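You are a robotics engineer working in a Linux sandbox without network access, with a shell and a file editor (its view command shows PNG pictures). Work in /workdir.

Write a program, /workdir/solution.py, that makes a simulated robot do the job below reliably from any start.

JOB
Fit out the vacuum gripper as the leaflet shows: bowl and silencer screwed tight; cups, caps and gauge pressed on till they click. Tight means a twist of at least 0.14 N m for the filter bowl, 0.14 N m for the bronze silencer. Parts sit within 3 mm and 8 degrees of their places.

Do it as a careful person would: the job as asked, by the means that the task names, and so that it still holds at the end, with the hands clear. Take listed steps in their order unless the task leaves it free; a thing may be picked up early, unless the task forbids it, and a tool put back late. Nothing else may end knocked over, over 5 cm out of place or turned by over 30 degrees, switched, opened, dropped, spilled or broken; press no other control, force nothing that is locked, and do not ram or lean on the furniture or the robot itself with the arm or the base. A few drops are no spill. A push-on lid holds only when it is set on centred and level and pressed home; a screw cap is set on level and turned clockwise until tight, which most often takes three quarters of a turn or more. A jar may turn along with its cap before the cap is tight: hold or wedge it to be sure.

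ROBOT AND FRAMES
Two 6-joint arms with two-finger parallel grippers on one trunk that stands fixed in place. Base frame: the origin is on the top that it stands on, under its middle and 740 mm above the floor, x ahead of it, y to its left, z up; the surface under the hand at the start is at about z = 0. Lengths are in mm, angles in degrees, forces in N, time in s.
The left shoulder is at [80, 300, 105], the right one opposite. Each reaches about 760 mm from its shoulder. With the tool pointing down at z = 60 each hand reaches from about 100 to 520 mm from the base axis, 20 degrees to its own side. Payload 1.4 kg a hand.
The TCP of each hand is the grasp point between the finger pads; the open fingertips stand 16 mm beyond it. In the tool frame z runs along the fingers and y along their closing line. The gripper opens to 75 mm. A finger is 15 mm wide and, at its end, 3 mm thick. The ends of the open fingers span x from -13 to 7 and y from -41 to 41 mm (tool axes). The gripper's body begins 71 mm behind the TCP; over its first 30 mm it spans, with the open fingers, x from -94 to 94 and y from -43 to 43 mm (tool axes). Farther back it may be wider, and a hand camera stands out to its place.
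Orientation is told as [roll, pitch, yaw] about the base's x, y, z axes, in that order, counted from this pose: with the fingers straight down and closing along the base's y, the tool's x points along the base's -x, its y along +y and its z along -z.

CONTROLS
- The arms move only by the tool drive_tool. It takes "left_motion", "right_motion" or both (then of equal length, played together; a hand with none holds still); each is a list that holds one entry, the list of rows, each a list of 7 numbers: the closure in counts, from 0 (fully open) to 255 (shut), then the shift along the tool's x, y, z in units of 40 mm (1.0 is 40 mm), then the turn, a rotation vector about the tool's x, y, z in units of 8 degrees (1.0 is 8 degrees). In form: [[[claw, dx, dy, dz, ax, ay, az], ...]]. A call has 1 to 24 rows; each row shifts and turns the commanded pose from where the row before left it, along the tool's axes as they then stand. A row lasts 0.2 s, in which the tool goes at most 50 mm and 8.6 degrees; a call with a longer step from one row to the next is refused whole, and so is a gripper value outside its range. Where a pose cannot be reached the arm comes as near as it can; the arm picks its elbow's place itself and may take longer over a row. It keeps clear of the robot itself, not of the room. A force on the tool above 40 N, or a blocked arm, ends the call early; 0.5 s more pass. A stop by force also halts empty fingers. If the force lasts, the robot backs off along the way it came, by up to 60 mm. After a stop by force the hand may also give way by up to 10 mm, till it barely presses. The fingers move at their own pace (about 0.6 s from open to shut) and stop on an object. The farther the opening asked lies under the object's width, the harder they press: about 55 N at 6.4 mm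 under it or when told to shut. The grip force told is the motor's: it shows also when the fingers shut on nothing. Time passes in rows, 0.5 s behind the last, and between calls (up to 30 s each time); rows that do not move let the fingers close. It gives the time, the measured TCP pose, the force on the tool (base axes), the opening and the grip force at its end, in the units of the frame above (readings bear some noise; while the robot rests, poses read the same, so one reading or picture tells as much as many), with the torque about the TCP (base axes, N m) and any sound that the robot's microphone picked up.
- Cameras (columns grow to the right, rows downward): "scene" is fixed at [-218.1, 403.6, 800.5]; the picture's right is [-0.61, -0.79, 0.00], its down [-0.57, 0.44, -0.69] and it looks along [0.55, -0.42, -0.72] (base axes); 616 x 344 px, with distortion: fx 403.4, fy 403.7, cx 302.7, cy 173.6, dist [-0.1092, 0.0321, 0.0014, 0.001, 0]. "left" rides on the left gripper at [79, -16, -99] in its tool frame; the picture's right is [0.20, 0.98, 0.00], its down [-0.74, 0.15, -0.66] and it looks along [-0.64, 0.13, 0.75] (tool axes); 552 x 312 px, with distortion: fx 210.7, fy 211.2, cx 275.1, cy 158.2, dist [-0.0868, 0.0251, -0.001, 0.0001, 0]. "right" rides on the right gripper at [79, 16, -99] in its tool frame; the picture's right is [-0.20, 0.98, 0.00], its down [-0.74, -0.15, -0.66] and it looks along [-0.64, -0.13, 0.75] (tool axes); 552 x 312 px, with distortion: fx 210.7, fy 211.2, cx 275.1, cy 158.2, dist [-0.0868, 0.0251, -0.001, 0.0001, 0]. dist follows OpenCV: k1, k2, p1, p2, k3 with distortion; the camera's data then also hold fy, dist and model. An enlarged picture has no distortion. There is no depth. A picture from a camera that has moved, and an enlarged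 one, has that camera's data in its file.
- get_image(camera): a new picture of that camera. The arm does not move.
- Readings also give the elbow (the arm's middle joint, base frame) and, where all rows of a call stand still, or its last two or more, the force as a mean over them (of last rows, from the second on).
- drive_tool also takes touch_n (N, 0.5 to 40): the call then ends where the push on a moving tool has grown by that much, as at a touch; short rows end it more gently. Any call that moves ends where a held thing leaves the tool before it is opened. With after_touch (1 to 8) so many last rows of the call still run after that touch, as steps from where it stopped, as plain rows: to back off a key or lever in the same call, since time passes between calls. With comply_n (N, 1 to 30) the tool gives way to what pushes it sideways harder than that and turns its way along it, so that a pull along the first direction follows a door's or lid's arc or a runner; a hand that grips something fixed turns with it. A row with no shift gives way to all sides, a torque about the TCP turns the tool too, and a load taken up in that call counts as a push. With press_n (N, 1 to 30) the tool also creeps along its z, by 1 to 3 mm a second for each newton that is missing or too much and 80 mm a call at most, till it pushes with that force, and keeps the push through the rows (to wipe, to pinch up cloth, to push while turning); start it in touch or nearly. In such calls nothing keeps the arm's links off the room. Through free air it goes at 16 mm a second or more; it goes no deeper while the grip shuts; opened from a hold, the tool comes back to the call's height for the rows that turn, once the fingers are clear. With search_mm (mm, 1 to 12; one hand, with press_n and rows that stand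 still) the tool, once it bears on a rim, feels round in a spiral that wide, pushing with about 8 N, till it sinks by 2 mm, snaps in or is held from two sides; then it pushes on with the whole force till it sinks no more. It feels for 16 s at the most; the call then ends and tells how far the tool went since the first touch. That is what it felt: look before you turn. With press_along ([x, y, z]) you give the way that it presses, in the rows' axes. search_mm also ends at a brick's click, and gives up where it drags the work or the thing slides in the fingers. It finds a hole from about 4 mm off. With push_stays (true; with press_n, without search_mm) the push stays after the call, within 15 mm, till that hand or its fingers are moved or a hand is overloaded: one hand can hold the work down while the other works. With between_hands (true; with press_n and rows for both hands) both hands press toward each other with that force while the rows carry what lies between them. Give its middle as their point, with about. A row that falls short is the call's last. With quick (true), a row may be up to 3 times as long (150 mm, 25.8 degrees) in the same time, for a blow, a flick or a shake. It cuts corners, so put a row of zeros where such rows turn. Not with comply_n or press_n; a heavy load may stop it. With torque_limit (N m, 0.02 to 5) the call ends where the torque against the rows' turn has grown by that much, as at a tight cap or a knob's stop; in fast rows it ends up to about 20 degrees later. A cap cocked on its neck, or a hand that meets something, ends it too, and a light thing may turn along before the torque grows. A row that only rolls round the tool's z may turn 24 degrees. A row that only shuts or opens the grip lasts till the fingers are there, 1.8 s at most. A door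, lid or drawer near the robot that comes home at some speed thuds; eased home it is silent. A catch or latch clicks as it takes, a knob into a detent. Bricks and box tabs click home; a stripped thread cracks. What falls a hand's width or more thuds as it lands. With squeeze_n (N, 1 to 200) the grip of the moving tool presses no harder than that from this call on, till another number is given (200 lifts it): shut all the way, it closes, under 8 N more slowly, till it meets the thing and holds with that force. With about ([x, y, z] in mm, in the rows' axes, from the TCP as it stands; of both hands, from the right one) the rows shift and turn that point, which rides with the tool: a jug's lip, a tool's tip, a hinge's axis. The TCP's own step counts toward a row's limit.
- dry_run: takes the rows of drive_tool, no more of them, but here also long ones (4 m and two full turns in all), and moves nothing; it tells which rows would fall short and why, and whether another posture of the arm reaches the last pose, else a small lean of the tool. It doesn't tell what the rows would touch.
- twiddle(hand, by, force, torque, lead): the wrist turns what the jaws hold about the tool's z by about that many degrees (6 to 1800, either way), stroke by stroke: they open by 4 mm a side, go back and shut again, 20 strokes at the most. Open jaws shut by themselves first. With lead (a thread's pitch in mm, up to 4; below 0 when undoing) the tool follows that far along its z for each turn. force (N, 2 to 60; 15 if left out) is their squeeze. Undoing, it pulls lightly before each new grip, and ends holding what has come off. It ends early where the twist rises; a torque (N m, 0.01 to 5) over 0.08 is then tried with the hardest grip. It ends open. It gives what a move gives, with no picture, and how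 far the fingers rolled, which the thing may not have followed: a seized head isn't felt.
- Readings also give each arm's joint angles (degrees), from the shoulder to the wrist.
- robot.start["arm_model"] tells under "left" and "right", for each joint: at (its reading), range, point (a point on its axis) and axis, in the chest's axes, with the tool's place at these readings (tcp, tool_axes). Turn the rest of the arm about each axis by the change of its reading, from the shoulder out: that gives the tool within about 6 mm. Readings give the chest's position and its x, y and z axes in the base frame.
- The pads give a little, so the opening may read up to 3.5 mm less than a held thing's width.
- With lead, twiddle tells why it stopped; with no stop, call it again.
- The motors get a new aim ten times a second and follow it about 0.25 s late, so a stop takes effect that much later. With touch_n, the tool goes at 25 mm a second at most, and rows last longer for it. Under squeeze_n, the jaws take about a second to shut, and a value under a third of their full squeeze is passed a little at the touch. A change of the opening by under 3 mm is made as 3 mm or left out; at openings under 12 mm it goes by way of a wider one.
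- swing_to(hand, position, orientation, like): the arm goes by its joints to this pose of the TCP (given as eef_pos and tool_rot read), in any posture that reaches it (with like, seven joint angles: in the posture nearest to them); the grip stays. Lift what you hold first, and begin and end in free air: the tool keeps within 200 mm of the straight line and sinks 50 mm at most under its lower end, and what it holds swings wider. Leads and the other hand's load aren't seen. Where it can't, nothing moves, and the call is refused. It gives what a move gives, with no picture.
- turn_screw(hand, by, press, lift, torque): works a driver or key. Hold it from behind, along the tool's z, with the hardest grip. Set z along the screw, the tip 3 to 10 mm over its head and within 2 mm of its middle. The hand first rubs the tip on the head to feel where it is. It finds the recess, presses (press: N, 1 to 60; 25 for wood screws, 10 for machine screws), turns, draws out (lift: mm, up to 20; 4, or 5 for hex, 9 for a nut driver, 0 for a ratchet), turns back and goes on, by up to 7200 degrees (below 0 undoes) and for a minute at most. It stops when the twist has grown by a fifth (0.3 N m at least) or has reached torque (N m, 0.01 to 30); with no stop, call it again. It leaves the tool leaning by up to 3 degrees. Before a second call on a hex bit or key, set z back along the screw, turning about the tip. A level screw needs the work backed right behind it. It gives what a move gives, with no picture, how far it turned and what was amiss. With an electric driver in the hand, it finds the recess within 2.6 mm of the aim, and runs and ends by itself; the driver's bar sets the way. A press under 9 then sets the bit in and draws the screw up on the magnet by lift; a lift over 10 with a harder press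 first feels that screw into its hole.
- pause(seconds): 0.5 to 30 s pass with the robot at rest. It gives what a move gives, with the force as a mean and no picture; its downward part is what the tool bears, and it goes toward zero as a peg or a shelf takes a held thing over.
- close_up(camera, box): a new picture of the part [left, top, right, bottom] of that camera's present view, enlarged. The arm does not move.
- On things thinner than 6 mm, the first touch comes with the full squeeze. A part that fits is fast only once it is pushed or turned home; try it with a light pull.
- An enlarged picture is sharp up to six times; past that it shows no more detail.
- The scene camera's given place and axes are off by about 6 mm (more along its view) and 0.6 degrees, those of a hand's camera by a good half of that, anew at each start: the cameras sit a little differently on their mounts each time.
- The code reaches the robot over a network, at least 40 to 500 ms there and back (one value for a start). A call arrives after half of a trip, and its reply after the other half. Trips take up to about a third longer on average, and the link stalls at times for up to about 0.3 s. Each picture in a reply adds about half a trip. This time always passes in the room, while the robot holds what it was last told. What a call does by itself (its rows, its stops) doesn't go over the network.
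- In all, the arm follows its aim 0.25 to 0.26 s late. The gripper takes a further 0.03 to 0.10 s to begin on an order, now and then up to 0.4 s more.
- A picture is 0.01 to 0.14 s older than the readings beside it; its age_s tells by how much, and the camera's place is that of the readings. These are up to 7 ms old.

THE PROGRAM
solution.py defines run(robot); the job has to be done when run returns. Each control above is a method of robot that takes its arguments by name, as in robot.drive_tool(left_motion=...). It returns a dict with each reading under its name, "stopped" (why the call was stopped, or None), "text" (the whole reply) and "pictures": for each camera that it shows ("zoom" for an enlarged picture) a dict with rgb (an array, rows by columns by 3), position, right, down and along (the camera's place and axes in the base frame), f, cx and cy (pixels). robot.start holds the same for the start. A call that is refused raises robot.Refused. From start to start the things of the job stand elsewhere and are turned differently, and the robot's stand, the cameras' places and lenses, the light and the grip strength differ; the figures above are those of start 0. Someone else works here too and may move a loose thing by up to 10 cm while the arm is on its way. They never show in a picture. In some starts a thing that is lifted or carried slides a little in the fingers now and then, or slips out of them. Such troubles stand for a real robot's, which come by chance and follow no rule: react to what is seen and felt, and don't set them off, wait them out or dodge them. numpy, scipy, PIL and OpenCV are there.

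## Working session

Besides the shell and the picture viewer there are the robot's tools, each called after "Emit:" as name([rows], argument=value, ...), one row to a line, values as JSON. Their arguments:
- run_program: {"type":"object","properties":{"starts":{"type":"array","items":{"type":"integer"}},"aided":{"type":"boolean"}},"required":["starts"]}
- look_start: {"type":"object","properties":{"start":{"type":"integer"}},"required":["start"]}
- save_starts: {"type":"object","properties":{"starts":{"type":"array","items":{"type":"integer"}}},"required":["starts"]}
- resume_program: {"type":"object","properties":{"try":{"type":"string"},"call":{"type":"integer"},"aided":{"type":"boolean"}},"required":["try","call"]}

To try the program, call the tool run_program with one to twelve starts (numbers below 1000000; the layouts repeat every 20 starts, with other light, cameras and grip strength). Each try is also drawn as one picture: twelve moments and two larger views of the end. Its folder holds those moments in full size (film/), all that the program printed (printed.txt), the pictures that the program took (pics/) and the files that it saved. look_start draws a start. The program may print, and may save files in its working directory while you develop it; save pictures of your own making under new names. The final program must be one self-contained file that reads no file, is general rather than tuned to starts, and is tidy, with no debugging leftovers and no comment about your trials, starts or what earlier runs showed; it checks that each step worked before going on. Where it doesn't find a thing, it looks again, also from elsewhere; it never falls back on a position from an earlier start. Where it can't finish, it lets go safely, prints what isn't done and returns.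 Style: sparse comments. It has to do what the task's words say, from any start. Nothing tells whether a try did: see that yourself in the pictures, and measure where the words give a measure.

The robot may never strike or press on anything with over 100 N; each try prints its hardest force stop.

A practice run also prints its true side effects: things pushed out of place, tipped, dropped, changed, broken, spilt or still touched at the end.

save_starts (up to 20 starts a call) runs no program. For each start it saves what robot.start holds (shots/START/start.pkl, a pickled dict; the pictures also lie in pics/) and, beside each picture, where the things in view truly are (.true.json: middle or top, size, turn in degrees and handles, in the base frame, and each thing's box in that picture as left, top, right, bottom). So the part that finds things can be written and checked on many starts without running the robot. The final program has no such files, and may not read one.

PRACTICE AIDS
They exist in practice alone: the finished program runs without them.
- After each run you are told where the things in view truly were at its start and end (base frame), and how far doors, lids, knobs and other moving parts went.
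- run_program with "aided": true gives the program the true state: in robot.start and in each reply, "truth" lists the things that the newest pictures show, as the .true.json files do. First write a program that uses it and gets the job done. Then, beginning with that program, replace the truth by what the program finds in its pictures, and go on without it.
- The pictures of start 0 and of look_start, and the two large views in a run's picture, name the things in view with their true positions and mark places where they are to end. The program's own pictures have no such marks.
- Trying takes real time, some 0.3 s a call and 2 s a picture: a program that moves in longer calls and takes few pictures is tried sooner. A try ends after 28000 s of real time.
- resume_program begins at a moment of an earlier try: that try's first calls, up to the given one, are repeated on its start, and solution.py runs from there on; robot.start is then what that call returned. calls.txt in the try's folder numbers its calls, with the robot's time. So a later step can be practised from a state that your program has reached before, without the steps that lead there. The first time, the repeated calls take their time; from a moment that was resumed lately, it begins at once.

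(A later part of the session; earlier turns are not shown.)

```bash
cd /workdir && cat src/f_job.py | head -330
```

```text
# ---------------------------------------------------------------- the work

PARKED = np.array([-45, -5, 88, 72, 90, 0.])
TWIST, PATIENCE = .38, 40
ARM_BASE = [Box((-36, -100, 0), (36, 100, 3)), post(42, 0, 60, 1), post(55, 60, 150, 1), post(45, 150, 220, 1)]
ROBOT = [(shape, pose((60, y, 0))) for y in (-300, 300) for shape in ARM_BASE] + [(post(45, 0, 600, 1), pose())]
TABLE = np.array([(x, y, 10.) for x in range(40, 680, 25) for y in range(-625, 626, 25)])
DECK_SPOTS = np.array([(x, y, 0.) for x in range(-44, 45, 22) for y in range(-132, 133, 22)])
VANTAGES = np.array([(heading, shoulder, 90 - shoulder, 80, *wrist) for heading in range(-50, 101, 15)
                     for shoulder in (-20, 0, 20) for wrist in ((50, 105), (130, -105))], float)


class Part:
    """A part and its pose; `stuck` tells that it needs a new grasp."""

    def __init__(self, kind, T):
        self.kind, self.T, self.stuck = kind, T, False

    @property
    def centre(self):
        return move(self.T, self.kind.shape.centre)

    @property
    def standing(self):
        return self.T[2, 2] > .98

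    @property
    def hover(self):
        """How far over its grasp the fingertips are well clear of it."""
        return 18 + (self.kind.grip if self.standing else np.ptp(move(self.T, self.kind.points)[:, 2]) - 4)

    def unseen(self, eyes, things):
        """The share of it that the things hide from each of the eyes."""
        P = move(self.T, self.kind.points[::3])
        return hidden(np.tile(P, (len(eyes), 1)), np.repeat(eyes, len(P), 0), things).reshape(len(eyes), len(P)).mean(1)


class Fingers:
    centre, bound = Z * 0, 0

    def __init__(self, width):
        self.width = width

    def edges(self, eye):
        return finger_outline(self.width)


class Bench:
    def __init__(self, robot):
        self.robot = robot
        self.calibration = Calibration()
        self.arms = [Arm(robot, side, self.calibration) for side in ('left', 'right')]
        self.loose, self.fitted, self.lost_at = [], [], []
        self.leaflet = self.stand = None

    def assembly(self):
        return MANIFOLD + [(part.kind.shape, part.T) for part in self.fitted]

    def obstacles(self, but=None):
        W = self.calibration.manifold()
        things = [(LEAFLET, self.leaflet), (STAND, self.stand)] + [(shape, W @ T) for shape, T in MANIFOLD + FEET]
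        things += [(part.kind.bulk, W @ part.T) for part in self.fitted]
        things += [(part.kind.bulk, part.T) for part in self.loose if part is not but]
        return ROBOT + [thing for thing in things if thing[1] is not None]

    def hand(self, arm):
        if arm.held is None:
            return arm.points(arm.opening)
        return np.vstack([arm.points(arm.width), move(arm.hold, arm.held.kind.points)])

    def travel(self, arm, goal, beyond=()):
        path = arm.route(goal, beyond, self.hand(arm), self.obstacles())
        if path is not None and not arm.follow(path):
            raise Trouble('stopped on the way')
        return path is not None

    def park(self, arm):
        return abs(arm.q - PARKED).max() < 8 or self.travel(arm, PARKED)

    def go(self, arm, posture, beyond=()):
        return all(self.park(other) for other in self.arms if other is not arm) and self.travel(arm, posture, beyond)

    def reach(self, arm, tool, height):
        """Goes to a height above the tool pose, and makes sure that the arm may go on to it."""
        near = np.array([shifted(tool, d) for d in (Z * height, X * 5, Y * 5, -X * 5, -Y * 5)])
        postures, margin = arm.postures(near)
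        if not self.go(arm, postures[0], postures[margin > .5]):
            arm.refused.append(tool)
            raise Trouble('no free way', .25)

    # ------------------------------------------------------------ seeing with a hand camera

    def sight_fingers(self, arm):
        view = arm.look(2, Z * 2.)
        view.masked[:] = 0
        fit = Fit(view, [(Fingers(arm.width), pose())], inv(arm.mount()), freedoms(3.5, .25, arm.mount()[:3, 3])).solve()
        if fit.share > .6:
            N = freedoms(.4, .1)
            self.calibration.update(lambda x: twist_of(arm.mount(x) @ fit.M), N @ N.T + 4 * fit.spread())

    def sight_manifold(self, arm, view):
        """Fits the manifold in the arm's view and learns from it; None if it doesn't show."""
        known = self.calibration
        M = inv(view.T) @ known.manifold()
        covers = [(part.kind.shape, inv(known.manifold()) @ part.T) for part in self.loose]
        if arm.held:
            covers.append((arm.held.kind.shape, inv(known.manifold()) @ arm.tool() @ arm.hold))

        def misfit(x, M):
            return twist_of(inv(M) @ inv(arm.tool(x) @ arm.mount(x)) @ known.manifold(x))

        H, N = known.slopes(lambda x: misfit(x, M), known.x)[1], freedoms(1.5, .3, inv(M)[:3, 3])
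        fit = Fit(view, self.assembly(), M, np.linalg.cholesky(H @ known.cov @ H.T + N @ N.T), covers)
        if view.shows(view.trace(M, *fit.outline())[0]).sum() < 200:
            return None
        fit = fit.solve(2)
        if fit.share < .53 or fit.count < 150:
            return None
        N = freedoms(.5, .12, inv(fit.M)[:3, 3])
        known.update(lambda x: misfit(x, fit.M), N @ N.T + 9 * fit.spread())
        view.T = arm.tool() @ arm.mount()
        return fit

    def sight_loose(self, view, part, spread):
        shape, lying = part.kind.shape, abs(part.T[2, 2]) < .9
        covers = [(s, inv(part.T) @ T) for s, T in self.obstacles(part)]
        free = freedoms([spread, spread, 2.5], [.5, .5, (2 + spread / 2) * lying], shape.centre, part.T[:3, :3].T)
        fit = Fit(view, [(shape, pose())], inv(view.T) @ part.T, free, covers).solve()
        if fit.share < .5 or fit.count < 40:
            return False
        seen = view.T @ fit.M
        R = spin(Z * spin_of(seen[:3, :3] @ part.T[:3, :3].T)) @ part.T[:3, :3]
        part.T = pose(move(seen, shape.centre) - R @ shape.centre, R)
        return True

    def sight_placed(self, arm, kind, place):
        """How high over the manifold a part sits on this place, or None."""
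        self.sight_manifold(arm, arm.look(1.5))
        T = pose((*place, kind.seat + 1))
        M = inv(arm.tool() @ arm.mount()) @ self.calibration.manifold() @ T
        view = arm.look(2.5, move(arm.mount() @ M, kind.shape.centre))
        covers = [(shape, inv(T) @ other) for shape, other in self.assembly()]
        fit = Fit(view, [(kind.shape, pose())], M, freedoms([.8, .8, 3.5], [1, 1, 0]), covers).solve()
        return (T @ inv(M) @ fit.M)[2, 3] if fit.share > .5 else None

    def sight_held(self, arm):
        """Measures how the part sits in the fingers, in which it may have swung round."""
        shape, closing = arm.held.kind.shape, arm.hold[1, :3]
        view = arm.look(np.clip(110 / shape.bound / 1.6, 2.4, 4.5), move(arm.hold, shape.centre))
        squashed = pose(R=np.eye(3) - np.outer(closing, closing) * max(0, 1 - (arm.width + 3.4) / arm.held.kind.width))
        best, least = None, .45
        for swing in (0, 16, -16, 32, -32, 48, -48):
            hold = pose(Z * 4, spin(Y * swing)) @ shifted(arm.hold, -Z * 4)
            shift, turn = ([3.5, 1.5, 3.5], [5, 5, 0]) if swing else ([1.5, .8, 2], [1, 3, 0])
            free = freedoms(shift, turn, move(inv(hold), Z * 8.), hold[:3, :3].T)
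            fit = Fit(view, [(shape, squashed)], inv(arm.mount()) @ hold, free).solve()
            if fit.share > least + .1 * bool(swing) and fit.count > 30:
                best, least = fit, fit.share - .1 * bool(swing)
            if least > .6:
                break
        if best:
            arm.hold = arm.mount() @ best.M
        return best is not None

    def learn_arm(self, arm):
        """Looks at the manifold from close by with the wrist at three angles."""
        side = np.sign(arm.chain.base[1])
        middle = move(self.calibration.manifold(), Y * 50 * side)
        back = unit((arm.chain.base - middle) * [1, 1, 0])
        for roll in (0, -60 * side, 50 * side):
            axes = [tool_axes(0, -lean, arm.heading(middle) + roll) for lean in (10, 20, 30)]
            tools = [pose(middle + back * off + R @ unit(arm.mount()[:3, 3]) * 110, R) for off in range(0, 200, 35) for R in axes]
            for q, margin in zip(*arm.postures(np.array(tools))):
                if margin > 3 and self.go(arm, q):
                    self.sight_manifold(arm, arm.look(1.4))
                    break

    # ------------------------------------------------------------ surveying

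    def overlook(self, wanted, most, points=TABLE):
        """Yields views from above, each from where a hand sees most of the points still wanted."""
        things, stations = self.obstacles(), []
        for arm in self.arms:
            view = View(self.robot.start['pictures'][arm.side])
            arm.mask_hand(view, 12)
            view.masked = cv2.dilate(view.masked, np.ones((25, 25)), borderValue=1, borderType=cv2.BORDER_CONSTANT)
            tools = arm.true_tools(VANTAGES)
            for q, tool, room in zip(VANTAGES, tools, clearance(tools, arm.points(12), things)):
                view.T = tool @ arm.mount()
                seen = view.shows(view.project(points)) & (unit(view.T[:3, 3] - points)[:, 2] > .75)
                if room > 40 and wanted @ seen > 0:
                    seen[seen] = ~hidden(points[seen], view.T[:3, 3], [thing for thing in things if thing[0].bound > 50])
                    stations.append((arm, q, seen))
        for _ in range(most):
            gains = [wanted @ seen / (1 + abs(q - arm.q).sum() / 900) for arm, q, seen in stations]
            arm, q, seen = stations.pop(int(np.argmax(gains)))
            wanted[seen] *= .03
            arm.opening = 12
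            if self.go(arm, q):
                yield arm, arm.look(1)

    def find_manifold(self):
        known, views = self.calibration, []
        for arm, view in self.overlook(1. * (abs(TABLE[:, 0] - 350) < 110) * (abs(TABLE[:, 1]) < 300), 8):
            views = views[-2:] + [view]
            place, score = locate_manifold(views)
            if score > .45:
                x, cov, T = known.x, known.cov, view.T
                tries = []
                for turn in (0, -180):
                    known.x, known.cov, view.T = np.r_[place + [0, 0, turn], x[3:]], cov, T
                    fit = self.sight_manifold(arm, view)
                    tries.append((fit.score if fit else 0, known.x, known.cov))
                score, known.x, known.cov = max(tries, key=lambda t: t[0])
                if score:
                    return
        raise Trouble('it is not in sight', 10)

    def find_leaflet(self):
        views = []
        for arm, view in self.overlook(1. * (abs(TABLE[:, 0] - 560) < 70) * (abs(TABLE[:, 1]) < 420), 5):
            self.sight_manifold(arm, view)
            self.mask_known(view)
            views.append(view)
            T, score = locate_leaflet(views)
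            self.leaflet = T if score > .4 else None
            if score > .72:
                return

    def mask_known(self, view, but=None):
        for shape, T in self.obstacles(but):
            if shape is STAND and GAUGE in self.missing():
                continue
            Q = move(inv(view.T) @ T, hull_points(shape))
            if Q[:, 2].max() > 30:
                Q[:, 2] = np.maximum(Q[:, 2], 30)
                view.masked |= view.hull(view.pixel(Q), 3 * view.f / Q[:, 2].mean() + 1)

    def missing(self):
        present = [part.kind for part in self.loose + self.fitted + [arm.held for arm in self.arms if arm.held]]
        return [kind for kind in KINDS if present.count(kind) < len(kind.places)] + [None] * (self.stand is None)

    def enrol(self, found, least):
        for score, kind, T in sorted(found, key=lambda f: -f[0]):
            if kind is None and score > least - .2 and self.stand is None:
                self.stand = T
            elif kind and score > least and kind in self.missing():
                part = Part(kind, T)
                if all(norm(part.centre - other.centre) > 15 for other in self.loose):
                    self.loose.append(part)

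    def survey(self, wanted, most):
        """Looks closely at whatever on the table is not yet known, till nothing is missing."""
        doubtful = []
        for arm, view in self.overlook(wanted, most):
            self.sight_manifold(arm, view)
            odd = ~tint_maps(view)['table']
            self.mask_known(view)
            for u, area in blobs(view, odd & (view.masked == 0), 90):
                spot = view.ground(u, 15)
                if area > 12000 or not view.shows(u[None])[0] or norm(TABLE - spot, axis=1).min() > 25:
                    continue
                if min(shape.distance(move(inv(T), spot)) for shape, T in ROBOT) < 12:
                    continue
                if unit(view.T[:3, 3] - spot)[2] < .7:
                    around = norm(TABLE - spot, axis=1) < 30
                    wanted[around] = np.minimum(8 * wanted[around], 8)
                    continue
                near = arm.look(4, move(inv(arm.tool()), spot))
                self.mask_known(near)
                found = recognise(near, self.missing())
                self.enrol(found, 1.38)
                doubtful += found
                self.mask_known(view)
                if not self.missing():
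                    return
        self.enrol(doubtful, 1.1)

    def search_deck(self):
        """Looks for missing parts that have fallen onto the manifold; light ones show there only by their edges."""
        doubtful = []
        for arm, view in self.overlook(np.ones(len(DECK_SPOTS)), 3, move(self.calibration.manifold(), DECK_SPOTS + Z)):
            self.sight_manifold(arm, view)
            deck = self.calibration.manifold()
            for y in (-100, 0, 100):
                near = arm.look(2.5, move(inv(arm.tool()) @ deck, Y * y))
                for part in self.fitted:
                    near.masked |= near.hull(near.project(move(deck @ part.T, part.kind.points)), 2)
                found = recognise(near, [kind for kind in self.missing() if kind and kind not in LIGHT_KINDS], DECK)
                self.enrol([f for f in found if PLATE.distance(move(inv(deck) @ f[2], f[1].shape.centre) * [1, 1, 0]) <= 0], 1.3)
                spots = move(deck, DECK_SPOTS[abs(DECK_SPOTS[:, 1] - y) < 60])
                doubtful += [make_out(near, kind, spots, self.obstacles()) for kind in self.missing() if kind in LIGHT_KINDS]
                self.enrol(doubtful, .8)
                if not any(self.missing()):
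                    return
        self.enrol(doubtful, .65)

    # ------------------------------------------------------------ handling

    def lose(self, part, *why):
        self.loose = [other for other in self.loose if other is not part]
        self.lost_at.append(part.centre)
        if part.kind is GAUGE:
            self.stand = None
        raise Trouble(*why)

    def confirm(self, arm, part):
        """Looks at the part and its neighbours from close by."""
        view = arm.look(1.7, move(inv(arm.tool()), part.centre))
        self.sight_manifold(arm, view)
        if not self.sight_loose(view, part, 7):
            self.lose(part, 'it is no longer where it was')
        for other in self.loose:
            if other is not part and norm(other.centre - part.centre) < 90 and view.shows(view.project(other.centre[None]))[0]:
                self.sight_loose(view, other, 6)

    def approach(self, arm, part, hold):
        """Goes over the part; where it would be hidden from there, by way of a better view."""
        things, tool = self.obstacles(part), part.T @ inv(hold)
        if part.unseen(arm.eyes(shifted(tool, Z * part.hover)), things) < .35:
            self.reach(arm, tool, part.hover)
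            return self.confirm(arm, part)
        tools = np.array([pose(part.centre + Z * height, tool_axes(0, -lean, yaw))
                          for height in (60, 100, 140) for lean in (0, 15, 30) for yaw in range(0, 360, 20)])
        cost = rate(arm, tools, 0, arm.opening, things) + 80 * part.unseen(arm.eyes(tools), things) + apart(tools, tool) / 10
        self.reach(arm, tools[cost.argmin()], 0)
        self.confirm(arm, part)
        self.reach(arm, part.T @ inv(hold), part.hover)

    def pick(self, part, arm, tool, hold, opening):
```

```bash
cd /workdir && cat src/f_job.py | tail -n +331
```

```text
        kind, part.T, arm.opening = part.kind, tool @ hold, opening
        self.approach(arm, part, hold)
        things = self.obstacles(part)
        if rate(arm, np.array([part.T @ inv(hold)]), part.hover, opening, things)[0] > 2 * HARD:
            raise Trouble('no room for that grasp')
        arm.settle(shifted(part.T @ inv(hold), Z * (part.hover - 8)), 3, 10, 1)
        if not arm.line(part.T @ inv(hold), 6):
            self.lose(part, 'the fingers met something')
        if part.unseen(arm.eyes(arm.tool()), things) < .5:
            if not self.sight_loose(arm.look(3, move(inv(arm.tool()), part.centre)), part, 2):
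                self.lose(part, 'it is not between the fingers')
        arm.settle(part.T @ inv(hold), 1.5, 2, 3)
        arm.spread(0, squeeze_n=kind.squeeze)
        arm.held, arm.hold = part, inv(arm.tool()) @ part.T
        arm.hold[1, 3] -= move(arm.hold, kind.shape.centre)[1]
        self.loose.remove(part)
        arm.rise(30 + 18 * (part.centre[2] > DECK), 8)
        self.check_hold(arm)

    def check_hold(self, arm):
        if not arm.holding():
            raise Trouble('it is not in the fingers')
        before = arm.hold
        if self.sight_held(arm) and angle(before[:3, 2], arm.hold[:3, 2]) > 12:
            raise Trouble('it has turned in the fingers')

    def let_go(self, arm, rise):
        arm.unload(-4 * arm.snapped)
        arm.spread(max(arm.held.kind.width, arm.width + 2) + 12, squeeze_n=200)
        arm.held, arm.snapped = None, False
        arm.rise(rise, 8)

    def set_down(self, arm, T):
        part = arm.held
        self.reach(arm, T @ inv(arm.hold), 18)
        self.check_hold(arm)
        arm.line(shifted(T @ inv(arm.hold), Z * 8), 6)
        arm.free_lag = arm.lag()
        for _ in range(8):
            if arm.pressed() > 6 or not arm.line(shifted(T @ inv(arm.hold), Z * ((arm.tool() @ arm.hold - T)[2, 3] - 4)), 4):
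                break
        tilt = angle(T[:3, 2], Z)
        yaw = np.degrees(np.arctan2(T[1, 2], T[0, 2]))
        rest = pose(R=spin(Z * yaw)) @ part.kind.resting(min(part.kind.rests, key=lambda rest: abs(rest - tilt)))
        part.T = shifted(rest, move(arm.tool() @ arm.hold, part.kind.shape.centre) * [1, 1, 0])
        part.stuck = False
        self.loose.append(part)
        self.let_go(arm, part.hover)

    def site(self, arm, place):
        """The place as this arm sees it now, and whether the picture showed the manifold."""
        view = arm.look(1.5)
        fit = self.sight_manifold(arm, view)
        return (view.T @ fit.M if fit else self.calibration.manifold()) @ pose((*place, 0)), fit is not None

    def aim(self, arm, place, height):
        """Brings the held part's foot over the place."""
        for _ in range(4):
            site, seen = self.site(arm, place)
            error = arm.foot(site) - Z * height
            if seen and norm(error[:2]) < 2.5 and -2.5 < error[2] < 5:
                break
            arm.steer(site, -.9 * error)
        arm.centre(site, height + .5, .7, 2.5)
        return site

    def ease(self, arm, site):
        """A squeezed cup wedges on the tip of its stem. Lets it spring round and slide on, and takes it again."""
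        hold = arm.hold
        arm.spread(33)
        for _ in range(2):
            arm.lower(site, CUP.entry - 6, 11)
        entered = self.sight_held(arm) and arm.foot(site)[2] < CUP.entry - 3
        if entered:
            arm.hold = hold
            arm.spread(41)
            arm.centre(site, CUP.seat + 2, 1.2, 2)
        arm.spread(0)
        self.check_hold(arm)
        return entered

    def wiggle(self, arm, site, height):
        """Turns a part that rests on a rim to and fro, so that it finds its way down to this height."""
        for way in (1, -1, 1, -1):
            if arm.foot(site)[2] > arm.held.kind.entry + 1 or norm(arm.foot(site)[:2]) > 2.5:
                break
            arm.turn(site, np.clip(self.stroke(arm, site, way), -25, 25), 5)
            if arm.lower(site, height, 11):
                return True
        return False

    def enter(self, arm, place):
        """Gets the held part's foot onto or into its place; where it is blocked, tries ever farther around."""
        kind = arm.held.kind
        cost, tools = Planner(self, arm.held, place).mountings(arm, arm.hold)
        self.reach(arm, tools[cost.argmin()], kind.clear - kind.seat + 12)
        arm.snapped = False
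        for attempt in range(10):
            self.check_hold(arm)
            aside = (attempt > 1) * (.9 + .08 * attempt) * np.array([np.cos(attempt * 2.4), np.sin(attempt * 2.4)])
            for height in sorted({kind.clear, kind.entry}, reverse=True):
                site = self.aim(arm, place + aside, height + 3.5)
            height = kind.entry - (2 if kind.screws else 3.5)
            entered = arm.lower(site, height, 9)
            if kind is CUP and arm.width < 28.5 and norm(arm.foot(site)[:2]) < 2.5:
                entered = self.ease(arm, site)
            if entered or kind is not CUP and self.wiggle(arm, site, height):
                return site
            arm.unload(kind.clear + 4 - arm.foot(site)[2])
        arm.held.stuck = bool(arm.held.kind.stands)
        raise Trouble('it does not go on')

    def press(self, arm, place, site):
        """Pushes till the part clicks; it is taken anew once, since it may slide in the fingers."""
        kind = arm.held.kind
        for again in (False, True):
            if again:
                site = self.regrip(arm, place, site, 0)
            if not arm.snapped:
                arm.spread(0, squeeze_n=50)
            if arm.width > kind.width - 8:
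                arm.lower(site, kind.seat - 2 - kind.grip / 2, 95)
            if arm.snapped:
                return
        arm.held.stuck = bool(arm.held.kind.stands)
        raise Trouble('it does not click')

    def stroke(self, arm, site, way):
        """How far the tool can turn about the site's axis, either way."""
        turns = way * np.arange(5, 240, 5)
        tools = np.array([site @ pose(R=spin(Z * turn)) @ inv(site) @ arm.tool() for turn in turns])
        free = rate(arm, tools, 2, arm.held.kind.width + 12, self.obstacles()) < HARD / 3
        return way * 5 * np.cumprod(free).sum()

    def regrip(self, arm, place, site, turn):
        """Opens, turns the hand about the part and takes it again."""
        part, height = arm.held, arm.foot(site)[2]
        arm.unload()
        arm.spread(part.kind.width + 13, squeeze_n=200)
        arm.turn(site, turn)
        arm.held = None
        site = self.site(arm, place)[0]
        arm.held = part
        arm.centre(site, part.kind.seat + np.clip(height - part.kind.seat, 1 if turn else 3, 6), 1, 2)
        arm.spread(0, squeeze_n=min(part.kind.squeeze, 40))
        if not arm.holding():
            raise Trouble('it is not in the fingers')
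        return site

    def screw(self, arm, place, site):
        """Turns the part clockwise till it stops, then twists it well past the torque asked for."""
        arm.lower(site, -99, 7)
        total = 0
        while total < 1800:
            before, turn = arm.tool(), self.stroke(arm, site, -1)
            free = arm.turn(site, turn, torque_limit=.2)
            total -= turn if free else spin_of((inv(site) @ arm.tool() @ inv(before) @ site)[:3, :3])[2]
            if not free and not arm.holding():
                raise Trouble('it is not in the fingers')
            if free or self.stroke(arm, site, -1) > -40:
                site = self.regrip(arm, place, site, self.stroke(arm, site, 1))
                arm.steer(site, -Z * 4)
            if not free:
                for _ in range(8):
                    arm.turn(site, -4, 2)
                    if -arm.torque @ arm.tool()[:3, 2] > TWIST:
                        return
            total += 20 * (turn > -20)
        arm.held.stuck = bool(arm.held.kind.stands)
        raise Trouble('it does not get tight')

    def mount(self, arm, place):
        part, kind = arm.held, arm.held.kind
        site, felt = self.enter(arm, place), True
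        if kind.clicks:
            self.press(arm, place, site)
        elif kind.screws:
            self.screw(arm, place, site)
        else:
            arm.lower(site, kind.seat + 1, 14)
            felt = arm.holding() and arm.foot(site)[2] < kind.seat + 4
        self.let_go(arm, kind.grip + 14)
        height = self.sight_placed(arm, kind, place)
        if height is None:
            arm.rise(15)
            height = self.sight_placed(arm, kind, place)
        if height is None and not felt:
            self.lose(Part(kind, site), 'it is not on its place')
        if height is not None and height > kind.seat + 2.2:
            self.loose.append(Part(kind, self.calibration.manifold() @ pose((*place, height))))
            raise Trouble('it is not home')
        part.T = pose((*place, kind.seat))
        self.fitted.append(part)

    def seek(self, kind):
        """The loose parts of a kind; first looks for what was lost or is not yet found."""
        while self.lost_at:
            self.survey(np.exp(-norm(TABLE - self.lost_at.pop(), axis=1) / 120), 4)
            if any(self.missing()):
                self.search_deck()
        if all(part.kind is not kind for part in self.loose):
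            self.survey(np.ones(len(TABLE)), 14)
        parts = [part for part in self.loose if part.kind is kind]
        if not parts:
            self.lost_at.append(self.calibration.manifold()[:3, 3])
            raise Trouble('none is in sight', 10)
        return parts

    def choose(self, parts, place):
        """The best grasp on one of the parts, else one that gets a part or its neighbour out of the way."""
        grasps = [grasp for part in parts if (grasp := Planner(self, part, place).pick())]
        if grasps:
            return min(grasps, key=lambda grasp: grasp.cost)
        near = [other for other in self.loose if other.kind is not GAUGE and norm(other.centre - parts[0].centre) < 70]
        for part in parts + sorted(near, key=lambda other: norm(other.centre - parts[0].centre)):
            if grasp := Planner(self, part, place).rescue():
                part.stuck = True
                return grasp
        self.forget_refusals()
        self.lose(parts[0], 'it cannot be grasped', 4)

    def fetch(self, kind, place):
        grasp = self.choose(self.seek(kind), place)
        try:
            self.pick(*grasp[1:])
        except Trouble:
            grasp.arm.refused.append(grasp.tool)
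            raise
        return grasp.arm

    def install(self, kind, place):
        """Takes a part of this kind to its place, by way of the table where the grasp has to change."""
        for _ in range(6):
            arm = next((arm for arm in self.arms if arm.held), None) or self.fetch(kind, place)
            planner = Planner(self, arm.held, place if arm.held.kind is kind else arm.held.kind.places[0])
            stop = planner.onward(arm, arm.hold, not arm.held.stuck)[1]
            if stop is None:
                return self.mount(arm, place)
            self.set_down(arm, stop)
        raise Trouble('it finds no way to its place', 4)

    # ------------------------------------------------------------ the whole job

    def recover(self):
        """Lifts the hands clear; one that is empty, or whose part stays where it is, lets go."""
        for arm in self.arms:
            arm.wait()
            if arm.held and not arm.holding():
                self.lost_at.append(arm.tool()[:3, 3] * [1, 1, 0])
                arm.held = None
                arm.spread(30, squeeze_n=200)
            low = arm.tool()[2, 3]
            if low < 130:
                arm.unload()
                arm.rise(45, 8)
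                if arm.held and arm.tool()[2, 3] < low + 10:
                    self.lost_at.append(arm.tool()[:3, 3] * [1, 1, 0])
                    self.let_go(arm, 45)

    def forget_refusals(self):
        for arm in self.arms:
            arm.refused = []

    def persist(self, name, step, *arguments):
        """Repeats a step till it works; False if it has to give up."""
        self.forget_refusals()
        spent = 0
        while spent < PATIENCE:
            try:
                if spent:
                    self.recover()
                step(*arguments)
                return True
            except (Trouble, self.robot.Refused, np.linalg.LinAlgError, cv2.error) as trouble:
                print(f'{name}: {trouble}')
                spent += getattr(trouble, 'weight', 1)
        return False

    def undone(self):
        done = [(part.kind, tuple(part.T[:2, 3])) for part in self.fitted]
        return [(kind, place) for kind in KINDS for place in kind.places if (kind, place) not in done]

    def prepare(self):
        steps = [('fingers', self.sight_fingers, arm) for arm in self.arms] + [('manifold', self.find_manifold)]
        steps += [('calibration', self.learn_arm, arm) for arm in self.arms]
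        steps += [('leaflet', self.find_leaflet), ('survey', self.survey, np.ones(len(TABLE)), 14)]
        return all(self.persist(*step) for step in steps)

    def work(self):
        return all(self.persist(kind.name, self.install, kind, np.array(place)) for kind, place in self.undone())

    def retire(self):
        """Puts down what a hand still holds and parks both arms."""
        self.recover()
        for arm in self.arms:
            if arm.held:
                self.set_down(arm, Planner(self, arm.held, (0, 0)).aside(arm, arm.hold)[1])
        for arm in self.arms:
            if not self.park(arm):
                arm.rise(60)


def run(robot):
    bench = Bench(robot)
    done = bench.prepare() and bench.work()
    bench.persist('parking', bench.retire)
    print('All parts are fitted.' if done else 'Not fitted: ' + ', '.join(kind.name for kind, _ in bench.undone()))
```

```bash
cd /workdir && cat src/a_geom.py src/b_shapes.py
```

```text
from collections import namedtuple

import cv2
import numpy as np
from numpy.linalg import inv, norm
from scipy.sparse.csgraph import dijkstra
from scipy.spatial.transform import Rotation as Rot

X, Y, Z = np.eye(3)


# ---------------------------------------------------------------- geometry

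def pose(p=(0, 0, 0), R=None):
    T = np.eye(4)
    T[:3, 3] = p
    if R is not None:
        T[:3, :3] = R
    return T


def spin(degrees):
    return Rot.from_rotvec(degrees, degrees=True).as_matrix()


def spin_of(R):
    return Rot.from_matrix(R).as_rotvec(degrees=True)


def rolled(axis, radians):
    """Rotations about one of the three axes."""
    R, (i, j) = np.tile(np.eye(3), (len(radians), 1, 1)), ((axis + 1) % 3, (axis + 2) % 3)
    R[:, i, i] = R[:, j, j] = np.cos(radians)
    R[:, j, i], R[:, i, j] = np.sin(radians), -np.sin(radians)
    return R


def twist(v):
    return pose(v[:3], spin(v[3:]))


def twist_of(T):
    return np.r_[T[:3, 3], spin_of(T[:3, :3])]


def move(T, P):
    return P @ T[:3, :3].T + T[:3, 3]


def shifted(T, d):
    return pose(d) @ T


def unit(v):
    return v / (norm(v, axis=-1, keepdims=True) + 1e-12)


def angle(a, b):
    return np.degrees(np.arctan2(norm(np.cross(a, b)), a @ b))


def turn_onto(a, b):
    return spin(unit(np.cross(a, b)) * angle(a, b))


def blend(A, B, s):
    R = A[:3, :3] @ spin(s * spin_of(A[:3, :3].T @ B[:3, :3]))
    return pose(A[:3, 3] + s * (B[:3, 3] - A[:3, 3]), R)


def tool_axes(roll, pitch, yaw):
    return Rot.from_euler('xyz', [roll, pitch, yaw], degrees=True).as_matrix() @ np.diag([-1., 1, -1])


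def segment(a, b, step=2.):
    a, b = np.asarray(a, float), np.asarray(b, float)
    n = max(2, int(norm(b - a) / step))
    return a + (np.arange(n)[:, None] + .5) / n * (b - a), np.tile(unit(b - a), (n, 1))


def circle(r, z, step=1.5):
    t = np.linspace(0, 2 * np.pi, int(np.clip(2 * np.pi * r / step, 10, 80)), endpoint=False)
    return np.c_[r * np.cos(t), r * np.sin(t), 0 * t + z], np.c_[-np.sin(t), np.cos(t), 0 * t]


def join(edges):
    return np.vstack([e[0] for e in edges]), np.vstack([e[1] for e in edges])


# ---------------------------------------------------------------- shapes

class Solid:
    """Body of revolution about z, given by its outline of (radius, height); it is clear above `opaque`."""

    def __init__(self, outline, faint=(), step=.8, opaque=999):
        self.outline, self.step = np.array(outline, float), step
        o = self.outline
        self.radius, self.height = o.max(0)
        self.centre, self.half = Z * self.height / 2, np.array([self.radius, self.radius, self.height / 2])
        self.bound = np.hypot(self.radius, self.height / 2)
        self.rims = [circle(r, z, step) for i, (r, z) in enumerate(o) if r > 0 and i not in faint]
        section = np.zeros((int(self.height * 20) + 21, int(self.radius * 20) + 31), np.uint8)
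        corners = np.where(o[:, :1] > 0, o, o - [.5, 0]) * 20 + 10
        cv2.fillPoly(section, [np.round(corners).astype(np.int32)], 1)
        section[int(opaque * 20) + 10:] = 0
        self.section = cv2.erode(section, np.ones((3, 3), np.uint8)) > 0

    def edges(self, eye):
        edges = list(self.rims)
        reach, side = np.hypot(eye[0], eye[1]), np.arctan2(eye[1], eye[0])
        for (r0, z0), (r1, z1) in zip(self.outline, self.outline[1:]):
            if z1 - z0 > 2.2:
                cos = (r0 - (r1 - r0) / (z1 - z0) * (z0 - eye[2])) / reach
                for t in side + np.array([-1, 1]) * np.arccos(cos) if abs(cos) < 1 else ():
                    e = np.array([np.cos(t), np.sin(t), 0])
                    edges.append(segment(r0 * e + z0 * Z, r1 * e + z1 * Z, self.step))
        return join(edges)

    def blocks(self, P, ray, far):
        t = ((self.centre - P) * ray).sum(1)
        low, high = np.clip(t - self.bound, .4, far), np.clip(t + self.bound, .4, far)
        steps = low[:, None] + (high - low)[:, None] * np.linspace(0, 1, 32) ** 2
        P = P[:, None] + ray[:, None] * steps[..., None]
        rows, cols = self.section.shape
        r = (np.hypot(P[..., 0], P[..., 1]) * 20 + 10).astype(int).clip(0, cols - 1)
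        return self.section[(P[..., 2] * 20 + 10).astype(int).clip(0, rows - 1), r].any(1)

    def distance(self, P):
        d = np.stack([np.hypot(P[..., 0], P[..., 1]) - self.radius,
                      abs(P[..., 2] - self.height / 2) - self.height / 2], -1)
        return norm(np.maximum(d, 0), axis=-1) + np.minimum(d.max(-1), 0)


class Nut(Solid):
    def __init__(self, r, height):
        super().__init__([(0, 0), (.86 * r, 0), (.86 * r, height), (0, height)])
        v = [r * np.array([np.cos(t), np.sin(t), 0]) for t in np.radians(np.arange(0, 361, 60))]
        self.lines = join([segment(a + z * Z, b + z * Z) for a, b in zip(v, v[1:]) for z in (0, height)])

    def edges(self, eye):
        return self.lines


class Box:
    def __init__(self, low, high):
        low, high = np.array(low, float), np.array(high, float)
        self.centre, self.half = (low + high) / 2, (high - low) / 2
        self.bound = norm(self.half)
        signs = np.array([(a, b, c) for a in (-1, 1) for b in (-1, 1) for c in (-1, 1)])
        self.corners = self.centre + signs * self.half
        self.lines = join([segment(self.corners[i], self.corners[j], 3.) for i in range(8) for j in range(i)
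                           if abs(signs[i] - signs[j]).sum() == 2])

    def edges(self, eye):
        return self.lines

    def blocks(self, P, ray, far):
        a, b = ((self.centre + side * (self.half - .02) - P) / (ray + 1e-9) for side in (-1, 1))
        return np.maximum(np.minimum(a, b).max(1), .4) < np.minimum(np.maximum(a, b).min(1), far)

    def distance(self, P):
        d = abs(P - self.centre) - self.half
        return norm(np.maximum(d, 0), axis=-1) + np.minimum(d.max(-1), 0)


def post(r, foot, top, chamfer):
    return Solid([(0, foot), (r, foot), (r, top - chamfer), (r - chamfer, top), (0, top)], step=1.5)


# The manifold's frame: origin on its top between the nipples, y toward the filter.
DECK = 46.
NIPPLES = [(29, 0), (-29, 0)]
STEMS = [(29, 55), (29, -55), (-29, 55), (-29, -55)]
FILTER, PORT, FITTING = (0, 118), (28, -115), (-30, -115)
PLATE = Box((-55, -145, -30), (55, 150, 0))
MANIFOLD = [(PLATE, pose())] + [(shape, pose((*xy, 0))) for shape, places in [
    (Nut(9.35, 4.1), STEMS), (post(4.95, 4.1, 41.15, 1.5), STEMS),
    (Nut(8.85, 2.7), NIPPLES), (post(3.9, 2.7, 15., 1.2), NIPPLES),
    (Solid([(0, 0), (15, 0), (15, 10.15), (0, 10.15)], step=1.5), [FILTER]), (post(4.85, 10.15, 24.1, 1.45), [FILTER]),
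    (Solid([(6, 0), (11.25, 0), (11.25, 9.2), (10.4, 10), (6, 10)], faint=[0], step=1.5), [PORT]),
    (Solid([(4.1, 0), (7.6, 0), (7.6, 8), (7.35, 10.6), (4.1, 10.6)], faint=[0], step=1.5), [FITTING])] for xy in places]
FEET = [(Box((-55, -145, -DECK), (55, 150, -30)), pose())] + [(Box((-76, y - 13, -DECK), (76, y + 13, 4 - DECK)), pose()) for y in (-86, 91)]


def finger_outline(width):
    """Edges of the two fingers as their own camera sees them, in the tool frame."""
    lines = [((-5.3, 0, 15), (-40.7, 1.9, -24)), ((6.7, .3, 16), (6.7, 2, 16)),
             ((7, 3.5, 12), (7, 7.1, -8)), ((7, 8.8, -14), (7, 17.2, -34))]
    return join([segment(*(np.array(line) + Y * width / 2) * [1, side, 1], .3 if line[0][2] == 16 else 1.5)
                 for side in (-1, 1) for line in lines])


FINGER = [np.array([(-5.3, 0, 16), (6.7, 0, 16), (6.7, 2.5, 16), (7, 8, -12), (7, 1, -12), (-30, 1, -12)]),
          np.array([(7, 8, -12), (7, 1, -12), (-30, 1, -12), (7, 23, -45), (7, 27, -60), (7, 2, -60), (-58, 2, -45)])]
PALM = np.array([(x, y, z) for x, z, half in [(-80, -60, 42), (8, -60, 42), (8, -72, 44), (-20, -160, 40), (-80, -160, 40)] for y in (-half, half)])
STAND, GAUGE_IN_STAND = Box((-50, -22, 0), (50, 22, 34)), 21
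LEAFLET, LEAFLET_LEAN = Box((0, -210, 0), (110, 210, 306)), pose(R=spin(Y * 30))


def tube(bore, r, height):
    c = .72
    return Solid([(bore, c), (bore + c, 0), (r - c, 0), (r, c), (r, height - c), (r - c, height), (bore + c, height),
                  (bore, height - c), (bore, c)], faint=[0, 1, 2, 5, 6, 8])


class Kind:
    """A kind of part.

    `tints` lists its colours by the height up to which they reach, `rests` the tilts at which it can lie.
    Its foot meets the manifold at the height `entry` and is home at `seat`; the fingertips reach `grip` below its top.
    """

    def __init__(self, name, shape, tints, rests, places, entry, seat, grip, squeeze, clicks=False, screws=False, clear=0):
        self.name, self.shape, self.tints, self.rests = name, shape, tints, rests
        self.places, self.entry, self.seat = places, entry, seat
        self.grip, self.squeeze, self.clicks, self.screws = grip, squeeze, clicks, screws
        self.clear = clear or entry
        self.stands = (0, -10, 10) if shape.outline[1, 0] > 5 else ()
        self.width, self.bulk = 2 * shape.radius, post(shape.radius, 0, shape.height, 1)
        t = np.arange(8) * np.pi / 4
        self.points = np.array([(r * np.cos(a), r * np.sin(a), z) for a in t
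                                for r, z in shape.outline[shape.outline[:, 0] > 3]])

    def resting(self, tilt):
        """The pose at this tilt on a level surface, with the middle over the origin and the top toward x."""
        T = pose(R=spin(Y * tilt)) @ pose(-self.shape.centre)
        return shifted(T, -Z * move(T, self.points)[:, 2].min())

    def poses(self):
        """All the ways in which it may rest over the origin."""
        return [pose(R=spin(Z * yaw)) @ self.resting(tilt) for tilt in self.rests for yaw in range(0, 360 if tilt % 180 else 1, 15)]

    def hold(self, lean):
        """The part's pose in a tool that leans from its axis about the closing line."""
        R = tool_axes(0, -lean, 0).T
        depth = self.grip / 2 if abs(lean) < 30 else min(self.grip / 2, self.shape.radius - 4.5)
        height = self.grip / 2 if abs(lean) > 120 else self.shape.height - self.grip / 2
        return pose((0, 0, 16 - depth) - R @ Z * height, R)


CAP = Kind('cap', Solid([(3.9, 0), (7.9, 0), (7.9, 15.95), (6.5, 18.05), (0, 18.05)]),
           {'red': 99}, (0, 90, 180), NIPPLES, 15, 4.5, 11, 40, clicks=True)
ELEMENT = Kind('filter element', tube(5.45, 11.97, 26), {'light': 99}, (0, 90), [FILTER], 24.1, 10.15, 14, 30)
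BOWL = Kind('filter bowl', Solid([(16.3, 0), (20.1, 0), (20.85, .9), (20.85, 11.4), (19.55, 11.4), (19.55, 41.3),
                                  (17.05, 44.3), (0, 44.3), (0, 40.2), (16.3, 40.2)], faint=[0, 1, 3], opaque=11.5),
            {'dark': 11.5, 'glass': 99}, (0, 90, 180), [FILTER], 10, 0, 20, 45, screws=True, clear=36.2)
CARTRIDGE = Kind('cartridge', Solid([(0, 0), (4.5, 0), (5.7, 1.5), (5.7, 28), (8.5, 28), (8.5, 42.3), (7.8, 43), (3, 43), (0, 43)],
                                    faint=[2, 3]), {'warm': 99}, (0, 84, 180), [PORT], 10, -18, 13, 30)
SILENCER = Kind('silencer', Solid([(11.7, 0), (15.2, 0), (15.95, .8), (15.95, 10.9), (15.42, 10.9), (15.42, 42.2),
                                   (13.05, 45.2), (0, 45.2)], faint=[1, 3]),
                {'dark': 11.5, 'warm': 99}, (0, 90, 180), [PORT], 10, 0, 20, 55, screws=True, clear=25)
GAUGE = Kind('gauge', Solid([(0, 0), (4, 0), (4, 13), (7, 13), (7, 19), (19.9, 19), (19.9, 34), (18.05, 34), (0, 34)], faint=[2, 3, 4]),
             {'dark': 33, 'white': 99}, (0, 50, 90, 180), [FITTING], 10.6, -1.5, 14, 50, clicks=True)
SLEEVE = Kind('sleeve', tube(5.45, 9.47, 25.5), {'dark': 99}, (0, 90), STEMS, 41.15, 4.1, 14, 30)
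CUP = Kind('cup', Solid([(0, 0), (9.45, 0), (9.45, 12), (15.45, 16.1), (10, 20.3), (15.45, 24.65), (10, 28.5), (17.72, 36.15),
                         (2.9, 29.15), (0, 29.15)], faint=[2, 4, 6]), {'green': 99}, (0, 83, 180), STEMS, 41.15, 29.8, 23, 12, clicks=True)
KINDS = [CAP, ELEMENT, BOWL, CARTRIDGE, SILENCER, GAUGE, SLEEVE, CUP]
LIGHT_KINDS = [ELEMENT, BOWL, GAUGE]
```

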